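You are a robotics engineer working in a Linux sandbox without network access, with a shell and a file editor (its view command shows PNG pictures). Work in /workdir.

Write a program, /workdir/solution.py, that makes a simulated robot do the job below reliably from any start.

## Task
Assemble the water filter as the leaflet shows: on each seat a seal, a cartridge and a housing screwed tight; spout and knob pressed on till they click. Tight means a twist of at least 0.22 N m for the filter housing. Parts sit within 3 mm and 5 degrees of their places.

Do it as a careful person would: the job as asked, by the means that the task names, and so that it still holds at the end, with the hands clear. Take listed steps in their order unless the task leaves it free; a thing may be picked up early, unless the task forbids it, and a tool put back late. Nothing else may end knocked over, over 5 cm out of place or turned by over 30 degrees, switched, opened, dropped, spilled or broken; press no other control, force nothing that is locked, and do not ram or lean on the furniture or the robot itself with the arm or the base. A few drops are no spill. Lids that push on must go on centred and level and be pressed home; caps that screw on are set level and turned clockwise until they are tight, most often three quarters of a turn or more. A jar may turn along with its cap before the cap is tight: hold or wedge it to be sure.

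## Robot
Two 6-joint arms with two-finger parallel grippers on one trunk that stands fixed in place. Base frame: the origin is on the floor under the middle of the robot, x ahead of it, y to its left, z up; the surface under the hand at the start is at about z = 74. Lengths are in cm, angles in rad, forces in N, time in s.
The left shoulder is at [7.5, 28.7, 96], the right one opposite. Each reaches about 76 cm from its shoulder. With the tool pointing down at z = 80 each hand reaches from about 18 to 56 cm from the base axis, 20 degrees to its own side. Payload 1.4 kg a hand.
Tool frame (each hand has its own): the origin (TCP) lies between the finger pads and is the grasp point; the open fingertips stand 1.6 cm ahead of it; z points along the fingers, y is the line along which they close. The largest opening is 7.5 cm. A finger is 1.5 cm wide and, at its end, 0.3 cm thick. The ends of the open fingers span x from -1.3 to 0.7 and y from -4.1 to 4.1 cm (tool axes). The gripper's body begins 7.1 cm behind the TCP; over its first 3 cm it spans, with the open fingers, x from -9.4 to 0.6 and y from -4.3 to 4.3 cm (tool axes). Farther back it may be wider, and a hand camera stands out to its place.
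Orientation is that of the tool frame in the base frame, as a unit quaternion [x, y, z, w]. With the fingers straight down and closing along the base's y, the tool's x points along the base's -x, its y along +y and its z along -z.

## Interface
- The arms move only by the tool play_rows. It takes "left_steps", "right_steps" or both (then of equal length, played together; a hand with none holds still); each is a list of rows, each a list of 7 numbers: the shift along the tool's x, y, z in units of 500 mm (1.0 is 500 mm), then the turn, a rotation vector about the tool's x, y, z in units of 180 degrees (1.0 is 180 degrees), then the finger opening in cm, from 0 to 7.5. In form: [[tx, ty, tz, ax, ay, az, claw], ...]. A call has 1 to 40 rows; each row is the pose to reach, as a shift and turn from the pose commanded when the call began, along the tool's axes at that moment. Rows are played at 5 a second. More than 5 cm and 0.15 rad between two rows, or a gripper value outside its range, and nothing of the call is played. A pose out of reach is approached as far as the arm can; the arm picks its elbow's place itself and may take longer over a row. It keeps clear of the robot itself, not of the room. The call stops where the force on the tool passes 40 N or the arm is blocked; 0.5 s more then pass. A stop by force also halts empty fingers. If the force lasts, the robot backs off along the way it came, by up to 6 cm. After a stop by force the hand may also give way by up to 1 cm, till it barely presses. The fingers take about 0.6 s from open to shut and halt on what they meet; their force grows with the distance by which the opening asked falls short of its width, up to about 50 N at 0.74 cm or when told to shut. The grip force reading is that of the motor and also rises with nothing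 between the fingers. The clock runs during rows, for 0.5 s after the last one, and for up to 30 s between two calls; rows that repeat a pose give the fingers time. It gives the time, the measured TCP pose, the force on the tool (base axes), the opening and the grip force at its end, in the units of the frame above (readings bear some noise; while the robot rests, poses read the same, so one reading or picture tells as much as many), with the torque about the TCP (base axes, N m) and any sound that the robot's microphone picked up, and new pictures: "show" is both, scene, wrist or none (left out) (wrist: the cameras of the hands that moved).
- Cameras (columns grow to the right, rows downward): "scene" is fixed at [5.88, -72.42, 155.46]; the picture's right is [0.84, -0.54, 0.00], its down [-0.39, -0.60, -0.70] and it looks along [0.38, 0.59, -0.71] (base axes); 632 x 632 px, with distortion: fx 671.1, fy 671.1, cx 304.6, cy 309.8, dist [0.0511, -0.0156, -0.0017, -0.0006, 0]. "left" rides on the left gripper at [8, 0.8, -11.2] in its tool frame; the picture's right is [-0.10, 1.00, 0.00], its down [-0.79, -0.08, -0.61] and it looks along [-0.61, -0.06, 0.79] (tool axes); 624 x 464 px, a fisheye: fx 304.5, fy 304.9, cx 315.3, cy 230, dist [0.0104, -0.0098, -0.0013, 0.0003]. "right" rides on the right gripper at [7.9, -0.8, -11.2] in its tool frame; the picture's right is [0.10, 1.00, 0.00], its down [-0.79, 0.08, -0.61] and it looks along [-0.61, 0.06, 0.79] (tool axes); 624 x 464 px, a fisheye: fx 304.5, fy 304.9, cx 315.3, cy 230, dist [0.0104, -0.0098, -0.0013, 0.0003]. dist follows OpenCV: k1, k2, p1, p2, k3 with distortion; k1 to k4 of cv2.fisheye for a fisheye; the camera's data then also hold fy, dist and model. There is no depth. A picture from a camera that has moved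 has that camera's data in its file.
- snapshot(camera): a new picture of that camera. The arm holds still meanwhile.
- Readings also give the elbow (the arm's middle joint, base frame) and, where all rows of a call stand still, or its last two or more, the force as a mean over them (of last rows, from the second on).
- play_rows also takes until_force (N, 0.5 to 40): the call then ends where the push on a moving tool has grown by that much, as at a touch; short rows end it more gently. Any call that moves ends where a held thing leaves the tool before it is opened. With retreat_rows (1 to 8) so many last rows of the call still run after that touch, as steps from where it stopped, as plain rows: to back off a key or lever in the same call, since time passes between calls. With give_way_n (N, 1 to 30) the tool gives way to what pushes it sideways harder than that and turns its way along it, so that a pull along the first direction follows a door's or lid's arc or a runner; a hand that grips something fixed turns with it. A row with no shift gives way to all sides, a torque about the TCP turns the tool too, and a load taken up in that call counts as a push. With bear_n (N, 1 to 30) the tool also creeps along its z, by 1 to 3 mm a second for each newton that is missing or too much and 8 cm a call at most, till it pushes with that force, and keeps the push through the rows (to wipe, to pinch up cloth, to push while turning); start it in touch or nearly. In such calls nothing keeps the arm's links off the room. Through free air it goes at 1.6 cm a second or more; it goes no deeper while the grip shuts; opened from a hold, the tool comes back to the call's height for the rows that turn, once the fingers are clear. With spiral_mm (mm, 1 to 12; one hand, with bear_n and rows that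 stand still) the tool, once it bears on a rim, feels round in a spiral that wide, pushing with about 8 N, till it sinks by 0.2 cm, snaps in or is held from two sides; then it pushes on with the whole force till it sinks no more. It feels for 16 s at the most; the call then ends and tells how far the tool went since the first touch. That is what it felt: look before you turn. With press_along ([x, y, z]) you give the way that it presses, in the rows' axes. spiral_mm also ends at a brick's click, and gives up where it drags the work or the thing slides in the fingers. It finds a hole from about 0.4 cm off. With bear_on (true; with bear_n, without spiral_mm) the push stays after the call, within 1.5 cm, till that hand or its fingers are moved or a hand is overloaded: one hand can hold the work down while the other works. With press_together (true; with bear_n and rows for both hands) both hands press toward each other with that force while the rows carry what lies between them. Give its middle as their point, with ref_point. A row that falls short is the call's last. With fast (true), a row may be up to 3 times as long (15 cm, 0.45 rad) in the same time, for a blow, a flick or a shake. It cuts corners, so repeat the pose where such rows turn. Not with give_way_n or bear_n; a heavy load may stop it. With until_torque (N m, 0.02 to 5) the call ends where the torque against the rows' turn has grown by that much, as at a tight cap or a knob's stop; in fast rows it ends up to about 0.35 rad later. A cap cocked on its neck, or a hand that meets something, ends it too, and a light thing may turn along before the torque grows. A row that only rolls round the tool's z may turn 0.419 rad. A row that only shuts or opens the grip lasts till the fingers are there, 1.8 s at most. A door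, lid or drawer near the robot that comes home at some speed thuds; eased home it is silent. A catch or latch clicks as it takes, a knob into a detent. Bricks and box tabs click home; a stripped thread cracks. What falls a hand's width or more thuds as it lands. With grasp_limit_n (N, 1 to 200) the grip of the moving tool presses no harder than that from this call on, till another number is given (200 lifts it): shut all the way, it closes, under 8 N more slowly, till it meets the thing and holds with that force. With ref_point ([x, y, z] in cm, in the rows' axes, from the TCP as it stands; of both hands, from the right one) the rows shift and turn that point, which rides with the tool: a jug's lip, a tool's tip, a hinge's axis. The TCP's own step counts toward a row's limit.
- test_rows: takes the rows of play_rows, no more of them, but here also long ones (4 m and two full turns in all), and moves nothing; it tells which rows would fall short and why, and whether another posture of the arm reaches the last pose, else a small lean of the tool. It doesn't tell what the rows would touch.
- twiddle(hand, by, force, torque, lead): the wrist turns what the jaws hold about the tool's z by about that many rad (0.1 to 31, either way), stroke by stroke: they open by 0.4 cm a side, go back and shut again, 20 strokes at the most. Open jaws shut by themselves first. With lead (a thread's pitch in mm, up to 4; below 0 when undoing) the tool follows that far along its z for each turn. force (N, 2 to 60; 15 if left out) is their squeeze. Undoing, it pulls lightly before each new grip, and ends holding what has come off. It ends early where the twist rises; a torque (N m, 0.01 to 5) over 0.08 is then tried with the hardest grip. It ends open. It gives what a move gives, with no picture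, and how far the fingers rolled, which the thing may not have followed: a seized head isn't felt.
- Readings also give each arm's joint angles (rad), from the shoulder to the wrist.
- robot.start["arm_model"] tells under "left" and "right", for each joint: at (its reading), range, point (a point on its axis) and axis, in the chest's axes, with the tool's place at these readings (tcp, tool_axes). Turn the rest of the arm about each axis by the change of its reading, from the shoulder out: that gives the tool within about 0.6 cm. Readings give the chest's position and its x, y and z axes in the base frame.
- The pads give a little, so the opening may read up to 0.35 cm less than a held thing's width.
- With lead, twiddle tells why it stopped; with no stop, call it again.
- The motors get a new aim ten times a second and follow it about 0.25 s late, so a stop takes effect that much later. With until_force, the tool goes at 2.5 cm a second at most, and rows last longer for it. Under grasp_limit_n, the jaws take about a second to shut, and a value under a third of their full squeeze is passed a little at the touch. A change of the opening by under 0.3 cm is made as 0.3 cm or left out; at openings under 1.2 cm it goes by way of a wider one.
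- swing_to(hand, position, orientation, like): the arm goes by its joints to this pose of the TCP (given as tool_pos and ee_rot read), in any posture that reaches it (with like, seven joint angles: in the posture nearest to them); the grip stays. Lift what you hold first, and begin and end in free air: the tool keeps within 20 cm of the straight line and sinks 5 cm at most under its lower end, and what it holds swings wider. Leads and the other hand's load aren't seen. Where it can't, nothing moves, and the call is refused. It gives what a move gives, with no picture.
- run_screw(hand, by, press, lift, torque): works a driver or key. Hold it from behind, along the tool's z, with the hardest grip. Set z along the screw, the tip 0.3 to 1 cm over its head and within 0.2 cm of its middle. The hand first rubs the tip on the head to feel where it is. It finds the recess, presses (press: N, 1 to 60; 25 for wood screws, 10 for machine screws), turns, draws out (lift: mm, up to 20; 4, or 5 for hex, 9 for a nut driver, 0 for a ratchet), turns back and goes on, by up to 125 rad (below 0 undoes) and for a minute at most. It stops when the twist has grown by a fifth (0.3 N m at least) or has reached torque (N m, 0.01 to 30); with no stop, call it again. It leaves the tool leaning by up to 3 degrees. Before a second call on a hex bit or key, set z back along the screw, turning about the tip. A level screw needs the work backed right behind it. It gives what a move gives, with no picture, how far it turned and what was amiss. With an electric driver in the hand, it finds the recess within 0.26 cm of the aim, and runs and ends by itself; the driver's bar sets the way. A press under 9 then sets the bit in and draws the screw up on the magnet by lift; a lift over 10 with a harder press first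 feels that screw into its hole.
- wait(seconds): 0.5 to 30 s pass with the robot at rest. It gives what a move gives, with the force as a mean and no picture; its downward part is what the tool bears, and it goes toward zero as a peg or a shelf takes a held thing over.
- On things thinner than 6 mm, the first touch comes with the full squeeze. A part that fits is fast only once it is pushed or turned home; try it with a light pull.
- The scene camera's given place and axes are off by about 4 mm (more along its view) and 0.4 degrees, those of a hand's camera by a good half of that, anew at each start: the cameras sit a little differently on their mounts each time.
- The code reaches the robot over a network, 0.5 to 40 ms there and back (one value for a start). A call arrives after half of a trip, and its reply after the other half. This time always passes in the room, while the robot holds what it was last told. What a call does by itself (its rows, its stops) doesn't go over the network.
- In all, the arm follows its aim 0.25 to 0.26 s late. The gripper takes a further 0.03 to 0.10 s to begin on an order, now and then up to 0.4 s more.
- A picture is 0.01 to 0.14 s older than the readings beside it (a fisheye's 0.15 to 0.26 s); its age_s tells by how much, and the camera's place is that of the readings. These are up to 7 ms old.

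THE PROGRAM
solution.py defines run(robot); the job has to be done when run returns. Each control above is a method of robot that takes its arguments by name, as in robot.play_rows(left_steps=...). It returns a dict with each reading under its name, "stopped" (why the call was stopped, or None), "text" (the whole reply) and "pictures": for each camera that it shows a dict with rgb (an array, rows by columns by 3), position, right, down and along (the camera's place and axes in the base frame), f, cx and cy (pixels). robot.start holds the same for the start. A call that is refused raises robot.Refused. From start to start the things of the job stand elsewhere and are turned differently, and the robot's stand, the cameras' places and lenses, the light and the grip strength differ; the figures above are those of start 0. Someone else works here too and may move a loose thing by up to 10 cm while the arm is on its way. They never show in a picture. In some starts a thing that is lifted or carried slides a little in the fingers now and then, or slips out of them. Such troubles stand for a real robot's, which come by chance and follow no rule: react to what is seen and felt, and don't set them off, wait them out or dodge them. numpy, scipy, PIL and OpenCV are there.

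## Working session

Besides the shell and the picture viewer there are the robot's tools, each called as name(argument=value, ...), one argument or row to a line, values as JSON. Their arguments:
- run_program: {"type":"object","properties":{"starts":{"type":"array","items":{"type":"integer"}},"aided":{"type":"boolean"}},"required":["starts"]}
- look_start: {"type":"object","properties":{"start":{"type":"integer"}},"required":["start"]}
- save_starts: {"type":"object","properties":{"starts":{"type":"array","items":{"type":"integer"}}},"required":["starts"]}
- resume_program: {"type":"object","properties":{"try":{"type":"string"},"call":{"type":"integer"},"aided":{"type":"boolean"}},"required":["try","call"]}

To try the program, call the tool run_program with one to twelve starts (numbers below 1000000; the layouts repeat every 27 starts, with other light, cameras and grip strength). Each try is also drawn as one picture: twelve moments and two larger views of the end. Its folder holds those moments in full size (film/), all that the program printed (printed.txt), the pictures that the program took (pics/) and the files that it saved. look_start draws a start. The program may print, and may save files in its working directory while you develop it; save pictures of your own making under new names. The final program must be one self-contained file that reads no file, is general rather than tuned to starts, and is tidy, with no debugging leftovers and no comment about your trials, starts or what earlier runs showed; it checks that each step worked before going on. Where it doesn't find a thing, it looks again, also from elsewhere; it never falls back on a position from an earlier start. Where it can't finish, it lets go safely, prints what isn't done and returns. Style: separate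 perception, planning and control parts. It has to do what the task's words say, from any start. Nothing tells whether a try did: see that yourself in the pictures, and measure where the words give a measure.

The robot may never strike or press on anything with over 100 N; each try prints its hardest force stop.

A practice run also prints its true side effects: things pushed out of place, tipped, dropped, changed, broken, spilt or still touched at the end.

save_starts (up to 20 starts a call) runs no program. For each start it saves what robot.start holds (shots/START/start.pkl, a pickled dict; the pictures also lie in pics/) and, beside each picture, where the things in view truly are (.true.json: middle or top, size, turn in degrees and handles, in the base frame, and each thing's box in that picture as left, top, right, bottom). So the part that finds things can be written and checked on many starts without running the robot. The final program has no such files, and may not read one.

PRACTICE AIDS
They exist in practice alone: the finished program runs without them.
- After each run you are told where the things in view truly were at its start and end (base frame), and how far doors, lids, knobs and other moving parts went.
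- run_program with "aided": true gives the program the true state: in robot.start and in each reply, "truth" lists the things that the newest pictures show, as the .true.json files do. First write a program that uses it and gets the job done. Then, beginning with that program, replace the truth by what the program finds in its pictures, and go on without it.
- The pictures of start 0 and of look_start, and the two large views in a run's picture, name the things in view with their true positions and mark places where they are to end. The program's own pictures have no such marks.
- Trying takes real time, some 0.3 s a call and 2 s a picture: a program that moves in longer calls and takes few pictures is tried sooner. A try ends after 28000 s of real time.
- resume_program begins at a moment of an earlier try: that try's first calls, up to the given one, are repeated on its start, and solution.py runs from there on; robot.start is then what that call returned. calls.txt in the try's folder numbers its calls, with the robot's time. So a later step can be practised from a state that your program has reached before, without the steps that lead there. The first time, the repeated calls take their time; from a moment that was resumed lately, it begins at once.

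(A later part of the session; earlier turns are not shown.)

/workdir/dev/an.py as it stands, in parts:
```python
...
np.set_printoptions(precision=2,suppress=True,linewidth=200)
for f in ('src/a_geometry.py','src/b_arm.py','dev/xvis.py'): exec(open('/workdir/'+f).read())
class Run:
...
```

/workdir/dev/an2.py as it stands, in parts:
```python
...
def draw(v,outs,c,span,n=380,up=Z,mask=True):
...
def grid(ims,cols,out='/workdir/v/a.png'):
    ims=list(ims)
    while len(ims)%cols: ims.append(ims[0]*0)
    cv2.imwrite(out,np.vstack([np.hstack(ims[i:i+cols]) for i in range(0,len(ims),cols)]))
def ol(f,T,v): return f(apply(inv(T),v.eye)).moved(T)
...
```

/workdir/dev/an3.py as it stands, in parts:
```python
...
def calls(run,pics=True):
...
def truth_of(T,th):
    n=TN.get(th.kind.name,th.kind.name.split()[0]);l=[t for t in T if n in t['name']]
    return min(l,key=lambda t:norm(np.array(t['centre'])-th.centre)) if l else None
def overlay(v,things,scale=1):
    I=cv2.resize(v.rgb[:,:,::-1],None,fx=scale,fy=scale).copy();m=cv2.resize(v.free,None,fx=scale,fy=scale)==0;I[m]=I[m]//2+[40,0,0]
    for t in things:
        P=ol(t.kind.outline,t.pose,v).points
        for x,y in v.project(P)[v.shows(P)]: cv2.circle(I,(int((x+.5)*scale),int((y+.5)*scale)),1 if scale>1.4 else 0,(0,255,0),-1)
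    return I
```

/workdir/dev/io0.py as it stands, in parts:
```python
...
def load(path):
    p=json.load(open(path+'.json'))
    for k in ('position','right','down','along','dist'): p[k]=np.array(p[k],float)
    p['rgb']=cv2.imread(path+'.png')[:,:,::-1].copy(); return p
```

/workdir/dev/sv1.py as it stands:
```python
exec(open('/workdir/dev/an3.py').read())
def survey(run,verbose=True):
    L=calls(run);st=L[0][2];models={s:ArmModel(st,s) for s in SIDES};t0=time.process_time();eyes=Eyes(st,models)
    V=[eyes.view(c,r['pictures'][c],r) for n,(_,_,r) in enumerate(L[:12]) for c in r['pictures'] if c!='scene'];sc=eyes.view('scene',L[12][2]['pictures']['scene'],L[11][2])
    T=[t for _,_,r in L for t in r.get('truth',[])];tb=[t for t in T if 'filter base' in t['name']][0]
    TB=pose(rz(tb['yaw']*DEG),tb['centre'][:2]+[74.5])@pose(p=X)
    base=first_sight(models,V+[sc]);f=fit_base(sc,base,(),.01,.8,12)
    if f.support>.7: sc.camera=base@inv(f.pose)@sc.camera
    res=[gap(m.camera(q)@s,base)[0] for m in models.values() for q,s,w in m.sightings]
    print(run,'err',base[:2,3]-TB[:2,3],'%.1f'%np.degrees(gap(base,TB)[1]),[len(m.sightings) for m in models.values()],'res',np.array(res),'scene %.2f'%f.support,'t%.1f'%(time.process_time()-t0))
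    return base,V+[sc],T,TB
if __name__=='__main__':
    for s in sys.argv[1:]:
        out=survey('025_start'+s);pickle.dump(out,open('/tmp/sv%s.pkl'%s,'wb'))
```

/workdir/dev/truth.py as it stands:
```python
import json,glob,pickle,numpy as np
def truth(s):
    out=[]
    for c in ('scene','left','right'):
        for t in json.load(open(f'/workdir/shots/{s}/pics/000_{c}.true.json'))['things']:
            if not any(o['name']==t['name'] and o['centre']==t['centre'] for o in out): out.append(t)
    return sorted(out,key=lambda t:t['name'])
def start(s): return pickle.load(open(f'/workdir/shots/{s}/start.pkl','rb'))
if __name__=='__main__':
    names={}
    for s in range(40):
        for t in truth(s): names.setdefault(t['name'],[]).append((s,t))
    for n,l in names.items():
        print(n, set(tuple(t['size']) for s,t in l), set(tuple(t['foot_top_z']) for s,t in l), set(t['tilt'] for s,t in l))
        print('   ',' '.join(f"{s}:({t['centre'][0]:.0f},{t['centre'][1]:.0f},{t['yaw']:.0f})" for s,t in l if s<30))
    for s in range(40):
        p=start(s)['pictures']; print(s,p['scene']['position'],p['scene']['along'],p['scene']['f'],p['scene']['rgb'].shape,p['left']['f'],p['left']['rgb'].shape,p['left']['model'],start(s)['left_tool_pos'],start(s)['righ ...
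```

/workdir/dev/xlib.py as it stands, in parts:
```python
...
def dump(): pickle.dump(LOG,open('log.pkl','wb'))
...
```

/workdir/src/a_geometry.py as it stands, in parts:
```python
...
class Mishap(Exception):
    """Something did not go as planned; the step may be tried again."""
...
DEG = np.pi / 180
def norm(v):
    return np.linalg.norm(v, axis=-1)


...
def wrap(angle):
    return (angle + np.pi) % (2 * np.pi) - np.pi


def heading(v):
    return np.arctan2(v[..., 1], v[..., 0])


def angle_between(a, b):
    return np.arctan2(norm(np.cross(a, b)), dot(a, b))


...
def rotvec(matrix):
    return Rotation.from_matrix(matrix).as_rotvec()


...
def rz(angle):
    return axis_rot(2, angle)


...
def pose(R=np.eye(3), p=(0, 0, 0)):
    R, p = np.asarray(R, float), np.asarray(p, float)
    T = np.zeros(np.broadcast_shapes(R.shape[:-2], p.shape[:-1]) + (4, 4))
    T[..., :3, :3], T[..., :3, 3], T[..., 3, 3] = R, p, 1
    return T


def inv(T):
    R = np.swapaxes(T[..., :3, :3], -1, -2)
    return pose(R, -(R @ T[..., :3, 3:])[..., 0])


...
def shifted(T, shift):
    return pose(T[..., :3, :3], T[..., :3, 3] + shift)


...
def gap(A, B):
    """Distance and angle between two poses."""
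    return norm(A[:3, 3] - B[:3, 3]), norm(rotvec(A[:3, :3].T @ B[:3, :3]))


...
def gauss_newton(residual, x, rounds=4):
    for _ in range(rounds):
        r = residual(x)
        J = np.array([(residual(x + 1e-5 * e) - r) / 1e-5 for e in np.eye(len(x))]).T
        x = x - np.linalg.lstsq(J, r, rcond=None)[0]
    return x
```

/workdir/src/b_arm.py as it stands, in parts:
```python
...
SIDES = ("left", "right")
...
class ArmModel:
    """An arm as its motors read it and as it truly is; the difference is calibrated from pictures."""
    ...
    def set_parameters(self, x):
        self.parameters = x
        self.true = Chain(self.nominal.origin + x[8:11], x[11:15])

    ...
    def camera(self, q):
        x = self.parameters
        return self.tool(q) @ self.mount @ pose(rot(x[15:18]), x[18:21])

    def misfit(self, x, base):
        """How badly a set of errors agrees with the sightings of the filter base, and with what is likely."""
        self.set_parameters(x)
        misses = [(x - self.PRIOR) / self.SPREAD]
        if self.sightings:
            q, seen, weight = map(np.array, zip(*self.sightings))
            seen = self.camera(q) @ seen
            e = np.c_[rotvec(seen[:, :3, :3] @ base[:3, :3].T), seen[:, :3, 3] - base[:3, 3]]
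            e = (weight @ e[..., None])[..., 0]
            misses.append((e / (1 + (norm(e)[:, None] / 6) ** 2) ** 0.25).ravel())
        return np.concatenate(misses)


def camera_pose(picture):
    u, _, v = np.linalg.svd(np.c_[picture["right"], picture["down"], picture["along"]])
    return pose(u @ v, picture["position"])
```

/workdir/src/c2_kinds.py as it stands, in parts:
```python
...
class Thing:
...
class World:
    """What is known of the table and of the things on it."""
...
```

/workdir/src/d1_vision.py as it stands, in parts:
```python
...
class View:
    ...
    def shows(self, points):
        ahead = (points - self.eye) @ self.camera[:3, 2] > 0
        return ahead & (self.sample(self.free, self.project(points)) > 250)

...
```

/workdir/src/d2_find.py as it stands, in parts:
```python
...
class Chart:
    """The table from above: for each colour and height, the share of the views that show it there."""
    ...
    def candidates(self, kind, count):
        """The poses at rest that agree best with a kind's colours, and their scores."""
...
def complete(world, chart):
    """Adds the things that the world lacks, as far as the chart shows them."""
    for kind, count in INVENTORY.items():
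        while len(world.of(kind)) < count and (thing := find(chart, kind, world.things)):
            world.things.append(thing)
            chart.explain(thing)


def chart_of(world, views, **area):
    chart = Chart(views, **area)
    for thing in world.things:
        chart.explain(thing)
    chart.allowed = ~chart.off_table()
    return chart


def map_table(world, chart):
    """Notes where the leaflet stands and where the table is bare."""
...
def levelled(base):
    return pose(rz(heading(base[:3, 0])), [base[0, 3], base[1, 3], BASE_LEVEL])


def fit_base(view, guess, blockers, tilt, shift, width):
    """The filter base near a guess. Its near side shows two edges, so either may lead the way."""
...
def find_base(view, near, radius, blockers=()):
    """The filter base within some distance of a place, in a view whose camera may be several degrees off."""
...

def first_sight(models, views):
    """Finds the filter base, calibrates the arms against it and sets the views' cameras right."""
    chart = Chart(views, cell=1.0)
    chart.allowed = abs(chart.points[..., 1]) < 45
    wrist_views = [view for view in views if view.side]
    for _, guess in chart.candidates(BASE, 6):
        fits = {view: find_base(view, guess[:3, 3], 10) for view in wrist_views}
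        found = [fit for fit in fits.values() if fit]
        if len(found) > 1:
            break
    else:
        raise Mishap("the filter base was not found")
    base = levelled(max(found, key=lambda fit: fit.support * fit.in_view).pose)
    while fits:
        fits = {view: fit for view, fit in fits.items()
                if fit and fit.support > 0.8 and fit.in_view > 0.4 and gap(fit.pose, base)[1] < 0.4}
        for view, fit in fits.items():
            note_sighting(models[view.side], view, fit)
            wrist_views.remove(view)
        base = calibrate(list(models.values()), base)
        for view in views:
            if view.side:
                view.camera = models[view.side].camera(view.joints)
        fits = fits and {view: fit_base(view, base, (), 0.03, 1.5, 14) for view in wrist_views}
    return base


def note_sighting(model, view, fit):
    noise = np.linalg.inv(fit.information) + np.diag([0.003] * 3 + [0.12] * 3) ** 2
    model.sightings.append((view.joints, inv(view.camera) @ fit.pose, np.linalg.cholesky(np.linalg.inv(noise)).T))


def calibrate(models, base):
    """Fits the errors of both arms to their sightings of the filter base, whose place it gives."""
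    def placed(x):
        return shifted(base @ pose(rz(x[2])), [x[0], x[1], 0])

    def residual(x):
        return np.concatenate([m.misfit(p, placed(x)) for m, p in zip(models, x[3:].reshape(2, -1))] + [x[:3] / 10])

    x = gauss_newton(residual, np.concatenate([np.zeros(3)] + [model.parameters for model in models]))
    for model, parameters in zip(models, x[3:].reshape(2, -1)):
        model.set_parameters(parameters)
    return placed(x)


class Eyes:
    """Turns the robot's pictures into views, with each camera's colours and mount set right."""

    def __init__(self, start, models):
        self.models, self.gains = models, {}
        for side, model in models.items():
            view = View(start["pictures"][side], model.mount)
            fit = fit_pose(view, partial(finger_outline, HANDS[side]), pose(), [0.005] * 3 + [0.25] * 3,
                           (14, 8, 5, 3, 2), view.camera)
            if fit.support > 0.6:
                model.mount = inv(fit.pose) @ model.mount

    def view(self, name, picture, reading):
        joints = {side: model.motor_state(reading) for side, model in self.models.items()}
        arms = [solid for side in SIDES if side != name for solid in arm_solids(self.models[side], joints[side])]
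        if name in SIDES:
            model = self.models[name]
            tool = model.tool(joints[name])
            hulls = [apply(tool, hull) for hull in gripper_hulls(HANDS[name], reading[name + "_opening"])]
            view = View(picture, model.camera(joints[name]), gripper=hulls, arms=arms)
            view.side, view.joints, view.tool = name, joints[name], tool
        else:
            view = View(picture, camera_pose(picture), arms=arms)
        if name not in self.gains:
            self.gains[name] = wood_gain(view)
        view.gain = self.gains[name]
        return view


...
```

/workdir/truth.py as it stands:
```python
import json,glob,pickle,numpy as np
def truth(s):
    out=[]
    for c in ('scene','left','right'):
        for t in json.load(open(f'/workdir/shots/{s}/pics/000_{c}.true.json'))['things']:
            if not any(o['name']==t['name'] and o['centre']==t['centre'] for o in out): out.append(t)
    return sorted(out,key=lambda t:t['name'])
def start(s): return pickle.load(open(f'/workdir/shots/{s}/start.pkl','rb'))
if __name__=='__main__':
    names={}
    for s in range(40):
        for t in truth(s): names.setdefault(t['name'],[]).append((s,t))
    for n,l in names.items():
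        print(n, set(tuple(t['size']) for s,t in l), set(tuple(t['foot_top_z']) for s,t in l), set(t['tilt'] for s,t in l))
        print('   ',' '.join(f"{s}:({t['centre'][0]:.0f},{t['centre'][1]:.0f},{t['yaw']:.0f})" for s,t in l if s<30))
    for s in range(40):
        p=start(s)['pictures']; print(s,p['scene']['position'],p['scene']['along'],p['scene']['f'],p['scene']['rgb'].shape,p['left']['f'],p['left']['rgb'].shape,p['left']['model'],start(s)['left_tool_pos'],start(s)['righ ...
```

```bash
cd /workdir; cat > /tmp/m.py <<'E'
exec(open('/workdir/dev/an3.py').read())
L=calls('025_start9');st=L[0][2];models={s:ArmModel(st,s) for s in SIDES};M0=models['left'].mount;eyes=Eyes(st,models)
V=[eyes.view(c,r['pictures'][c],r) for n,(_,_,r) in enumerate(L[:12]) for c in r['pictures'] if c!='scene'];C0=[v.camera for v in V]
print((inv(M0)@models['left'].mount)[:3,3]);base=first_sight(models,V);m=models['left']
print(np.degrees(m.parameters[:8]),m.parameters[8:15],np.degrees(m.parameters[15:18]),m.parameters[18:])
for q,s,w in m.sightings:
    P=m.camera(q)@s;print(np.degrees(q),P[:3,3]-base[:3,3],np.degrees(rotvec(P[:3,:3]@base[:3,:3].T)))
ims=[]
for v in V:
    if v.side=='left':
        f=find_base(v,base[:3,3],10);print(f and (f.support,f.in_view));ims.append(overlay(v,[Thing(BASE,f.pose if f else base)])[:330])
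L=calls('025_start22');st=L[0][2];models={s:ArmModel(st,s) for s in SIDES};eyes=Eyes(st,models);V=[eyes.view(c,r['pictures'][c],r) for n,(_,_,r) in enumerate(L[:12]) for c in r['pictures'] if c!='scene'];first_sight(models,V)
q,s,w=models['left'].sightings[0];v=[v for v in V if v.joints is q][0];ims.append(overlay(v,[Thing(BASE,v.camera@s)])[:330])
grid(ims,3)
E
python /tmp/m.py
```

```text
[-0.05 -0.06  0.02]
[ 2.99  0.35 -0.34  2.76 -2.16  0.94  0.51  0.48] [ 0.12  0.18  0.09  0.01 -0.    0.01 -0.02] [-0.21  0.11  0.06] [0.   0.01 0.  ]
[-44.84  18.22  -5.08 -14.2    0.11  44.69] [ 1.09 -1.4   0.99] [-0.27 -2.01 -3.5 ]
[-30.89   8.11  -3.46 -19.69  10.69  40.  ] [ 1.15 -0.08  0.27] [ 1.19 -1.94 -3.03]
[-19.32  34.06 -22.51 -34.07   4.08  16.27] [ 0.92  0.56 -0.68] [ 1.82 -1.73 -2.46]
[ 12.5   -0.28   9.99 -17.29  -3.42 -18.68] [-0.67  0.65 -1.48] [ 2.31 -0.99 -3.19]
(np.float64(0.945054945054945), np.float64(0.621160409556314))
(np.float64(0.8943661971830986), np.float64(0.9726027397260274))
(np.float64(0.9380530973451328), np.float64(0.773972602739726))
None
(np.float64(0.9405594405594405), np.float64(0.9761092150170648))
```

View /workdir/v/a.png

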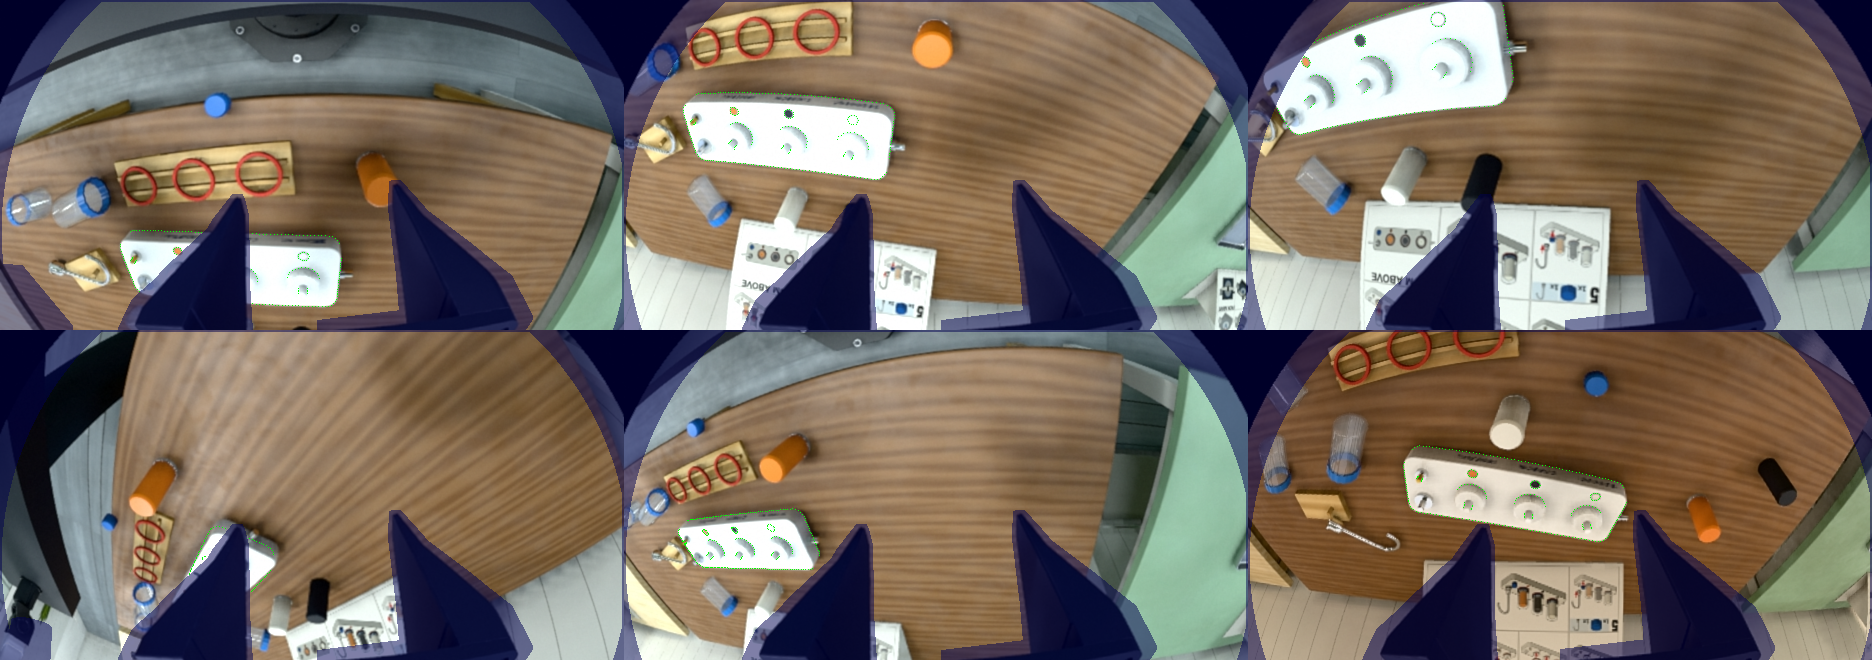

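```bash
cd /workdir; python - <<'E'
def sub(f,a,b,n=1):
    s=open(f).read();assert a in s,(f,a);open(f,'w').write(s.replace(a,b,n))
f='src/b_arm.py'
s=open(f).read();i=s.index('    def misfit(');j=s.index('def camera_pose')
s=s[:i]+'''    def misses(self, base):
        """How far each sighting puts the filter base from where it is, measured by that sighting's noise."""
        if not self.sightings:
            return np.zeros((0, 6))
        q, seen, weight = map(np.array, zip(*self.sightings))
        seen = self.camera(q) @ seen
        e = np.c_[rotvec(seen[:, :3, :3] @ base[:3, :3].T), seen[:, :3, 3] - base[:3, 3]]
        return (weight @ e[..., None])[..., 0]


'''+s[j:];open(f,'w').write(s)
f='src/d2_find.py'
s=open(f).read();i=s.index('def calibrate(');j=s.index('class Eyes')
s=s[:i]+'''def calibrate(models, anchor, doubt):
    """Fits the errors of the arms to their sightings of the filter base; gives its place near the anchor."""
    def placed(x):
        return shifted(anchor @ pose(rz(x[2] * DEG)), [x[0], x[1], 0])

    def residual(x):
        misses = [x[:3] / doubt]
        for model, parameters in zip(models, x[3:].reshape(len(models), -1)):
            model.set_parameters(parameters)
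            misses += [(parameters - model.PRIOR) / model.SPREAD, model.misses(placed(x)).ravel()]
        return np.concatenate(misses)

    x = np.concatenate([np.zeros(3)] + [model.parameters for model in models])
    while True:
        x = gauss_newton(residual, x, 3)
        residual(x)
        sizes = [norm(model.misses(placed(x))) for model in models]
        worst = np.argmax([size.max(initial=0) for size in sizes])
        if sizes[worst].max(initial=0) < 8:
            return placed(x)
        del models[worst].sightings[np.argmax(sizes[worst])]


'''+s[j:]
i=s.index('def first_sight(');j=s.index('def note_sighting')
s=s[:i]+'''def first_sight(models, views, scene):
    """Finds the filter base and notes each arm's sightings of it; gives its place and how doubtful that is."""
    chart = Chart(views + [scene], cell=1.0)
    chart.allowed = abs(chart.points[..., 1]) < 45
    for _, guess in chart.candidates(BASE, 6):
        fits = {view: fit for view in views if (fit := find_base(view, guess[:3, 3], 10))}
        if len(fits) > 1:
            break
    else:
        raise Mishap("the filter base was not found")
    base = levelled(max(fits.values(), key=lambda fit: fit.support * fit.in_view).pose)
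    for view, fit in fits.items():
        if gap(fit.pose, base)[1] < 0.4:
            note_sighting(models[view.side], view, fit)
    base = calibrate(list(models.values()), base, 10)
    for view in views:
        view.camera = models[view.side].camera(view.joints)
        if view not in fits:
            note_sighting(models[view.side], view, fit_base(view, base, (), 0.03, 1.5, 14))
    fit = fit_base(scene, base, (), 0.02, 1.5, 16)
    if fit.support > 0.55 and fit.in_view > 0.5:
        ray = fit.pose[:3, 3] - scene.eye
        return levelled(shifted(fit.pose, ray / ray[2] * (BASE_LEVEL - fit.pose[2, 3]))), 0.6
    return base, 5


'''+s[j:]
s=s.replace('''def note_sighting(model, view, fit):
    noise = np.linalg.inv(fit.information) + np.diag([0.003] * 3 + [0.12] * 3) ** 2
    model.sightings.append((view.joints, inv(view.camera) @ fit.pose, np.linalg.cholesky(np.linalg.inv(noise)).T))
''','''def note_sighting(model, view, fit):
    if fit.support > 0.8 and fit.in_view > 0.4:
        noise = np.linalg.inv(fit.information) + np.diag([0.003] * 3 + [0.12] * 3) ** 2
        model.sightings.append((view.joints, inv(view.camera) @ fit.pose, np.linalg.cholesky(np.linalg.inv(noise)).T))


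def aim_scene(scene, base, blockers=()):
    """Shifts the scene camera to where it sees the filter base at its known place."""
    fit = fit_base(scene, base, blockers, 0.005, 0.8, 12)
    if fit.support > 0.55 and fit.in_view > 0.3:
        scene.camera = shifted(scene.camera, base[:3, 3] - fit.pose[:3, 3])
''')
open(f,'w').write(s)
sub('dev/sv1.py','''base=first_sight(models,V+[sc]);f=fit_base(sc,base,(),.01,.8,12)
    if f.support>.7: sc.camera=base@inv(f.pose)@sc.camera
''','''A,d=first_sight(models,V,sc);base=calibrate(list(models.values()),A,d);aim_scene(sc,base)
    for v in V: v.camera=models[v.side].camera(v.joints)
''')
sub('dev/sv1.py',"'scene %.2f'%f.support","'scene',d,A[:2,3]-TB[:2,3],'%.1f'%np.degrees(gap(A,TB)[1])")
E
python dev/sv1.py 3 7 8 9 12 13 17 18 19 22 25 26
cat > dev/sv2.py <<'E'
exec(open('/workdir/dev/an3.py').read())
ims=[];_f=find
for s in sys.argv[1:]:
    base,V,T,TB=pickle.load(open('/tmp/sv%s.pkl'%s,'rb'));w=World(base);t0=time.process_time();ch=chart_of(w,V);complete(w,ch);map_table(w,ch);o=[]
    for th in w.things[1:]:
        th2=Thing(th.kind,TB@inv(base)@th.pose);t=truth_of(T,th2)
        if t is None: o.append(th.kind.name+'?');continue
        e=th2.centre-t['centre'];tilt=np.degrees(angle_between(th.pose[:3,2],Z));da=wrap(heading(th2.pose[:3,2 if tilt>45 else 0])-t['yaw']*DEG)/DEG
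        bad=norm(e[:2])>(.7 if th.kind is not SPOUT else 1.2) or abs(tilt-t['tilt'])>6 and th.kind is not SPOUT or (th.kind in(HOUSING,HOLDER) and (tilt>45 or th.kind is HOLDER) and abs(da)>5)
        if bad: o.append('%s %s tilt %.0f/%.0f dyaw %.0f;'%(th.kind.name,e,tilt,t['tilt'],da))
    print(s,'t%.1f'%(time.process_time()-t0),'missing',[k.name for k,c in INVENTORY.items() if len(w.of(k))<c],*o,'leaflet',w.walls[-1].frame[:2,3].round(),w.walls[-1].half[1],len(w.bare))
    sp=w.of(SPOUT)
    if sp:
        v=max(V,key=lambda v:v.shows(ol(spout_outline,sp[0].pose,v).points).mean()**4*v.f/norm(v.eye-sp[0].centre));ims.append(draw(v,[ol(t.kind.outline,t.pose,v) for t in sp+w.of(HOLDER)],sp[0].centre,24,300))
    pickle.dump(([(t.kind.name,t.pose) for t in w.things],w.walls,w.bare),open('/tmp/w%s.pkl'%s,'wb'))
grid(ims,6)
E
python dev/sv2.py 3 7 8 9 12 13 17 18 19 22 25 26
```

```text
025_start3 err [-0.22 -0.28] 0.7 [3, 3] res [0.06 0.1  0.19 0.11 0.04 0.26] scene 0.6 [-0.94  0.91] 0.7 t2.2
025_start7 err [0.88 0.08] 0.6 [5, 4] res [0.14 0.11 0.08 0.09 0.13 0.35 0.24 0.28 0.27] scene 0.6 [-0.52  0.27] 0.8 t1.4
025_start8 err [ 0.18 -0.16] 0.0 [3, 5] res [0.08 0.05 0.23 0.21 0.09 0.38 0.33 0.18] scene 0.6 [-0.23 -0.99] 0.1 t2.4
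025_start9 err [-0.01  0.57] 1.5 [4, 5] res [0.22 0.09 0.14 0.14 0.15 0.14 0.07 0.16 0.23] scene 0.6 [0.61 0.19] 0.5 t1.7
025_start12 err [-0.44  0.41] 0.9 [4, 3] res [0.17 0.1  0.11 0.25 0.13 0.1  0.2 ] scene 0.6 [ 0.13 -0.07] 0.4 t2.0
025_start13 err [ 0.56 -0.36] 0.8 [5, 4] res [0.21 0.24 0.16 0.22 0.97 0.14 0.18 0.08 0.09] scene 0.6 [-1.73  2.45] 0.7 t2.2
025_start17 err [ 0.76 -0.03] 0.6 [5, 4] res [0.1  0.1  0.06 0.14 0.17 0.19 0.11 0.07 0.14] scene 0.6 [1.11 1.5 ] 0.0 t2.5
025_start18 err [-0.66 -0.24] 0.3 [3, 3] res [0.09 0.05 0.27 0.11 0.06 0.09] scene 0.6 [-0.25  0.52] 0.3 t2.7
025_start19 err [-0.18 -0.5 ] 0.6 [4, 3] res [0.03 0.07 0.02 0.15 0.11 0.12 0.18] scene 0.6 [ 0.66 -0.29] 0.3 t2.0
025_start22 err [-0.36 -0.03] 0.3 [4, 4] res [0.09 0.06 0.2  0.1  0.16 0.07 0.16 0.16] scene 0.6 [0.57 0.45] 0.2 t2.5
025_start25 err [ 0.26 -0.14] 0.6 [4, 5] res [0.25 0.2  0.52 0.13 0.34 0.22 0.08 0.13 0.11] scene 0.6 [-0.1   0.03] 0.9 t1.7
025_start26 err [-0.84 -0.08] 0.0 [4, 3] res [0.17 0.09 0.23 0.13 0.1  0.12 0.08] scene 0.6 [-0.16 -0.6 ] 0.2 t2.4
3 t4.3 missing [] seal rest [ 19.23 -31.6    0.  ] tilt 0/0 dyaw -172; leaflet [86. 12.] 21.5 1389
7 t4.4 missing [] spout holder [ 0.74 -0.38 -0.  ] tilt 0/0 dyaw 0; leaflet [92. 21.] 11.5 1576
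8 t4.3 missing ['seal rest'] housing [-0.06 -0.53 -0.26] tilt 90/90 dyaw -93; housing [-0.22  0.14 -0.01] tilt 90/90 dyaw 89; leaflet [96. -6.] 22.25 1545
9 t4.3 missing [] seal rest [ -6.14 -57.43  -0.06] tilt 0/0 dyaw 175; spout holder [ 0.09 -0.47 -0.  ] tilt 0/0 dyaw 179; leaflet [83. -2.] 22.5 1407
12 t4.6 missing ['seal rest'] spout holder [ 0.1  -0.1   0.08] tilt 0/0 dyaw 180; leaflet [77. 10.] 22.0 1338
13 t4.6 missing ['seal rest'] spout holder [ 0.21 -0.02  0.13] tilt 0/0 dyaw -180; leaflet [77. 12.] 22.0 1301
17 t4.5 missing ['seal rest'] leaflet [77.  4.] 18.75 1336
18 t4.5 missing [] seal rest [ 22.11 -31.26   0.05] tilt 0/0 dyaw -0; leaflet [87.  5.] 22.25 1576
19 t4.5 missing ['seal rest'] leaflet [79. 17.] 11.75 1532
22 t4.5 missing ['seal rest'] leaflet [84. 19.] 11.5 1405
25 t4.4 missing [] knob [-0.52 -0.04  0.5 ] tilt 90/0 dyaw 33; leaflet [79. 18.] 22.75 1302
26 t4.3 missing [] leaflet [76. 13.] 21.75 1421
```

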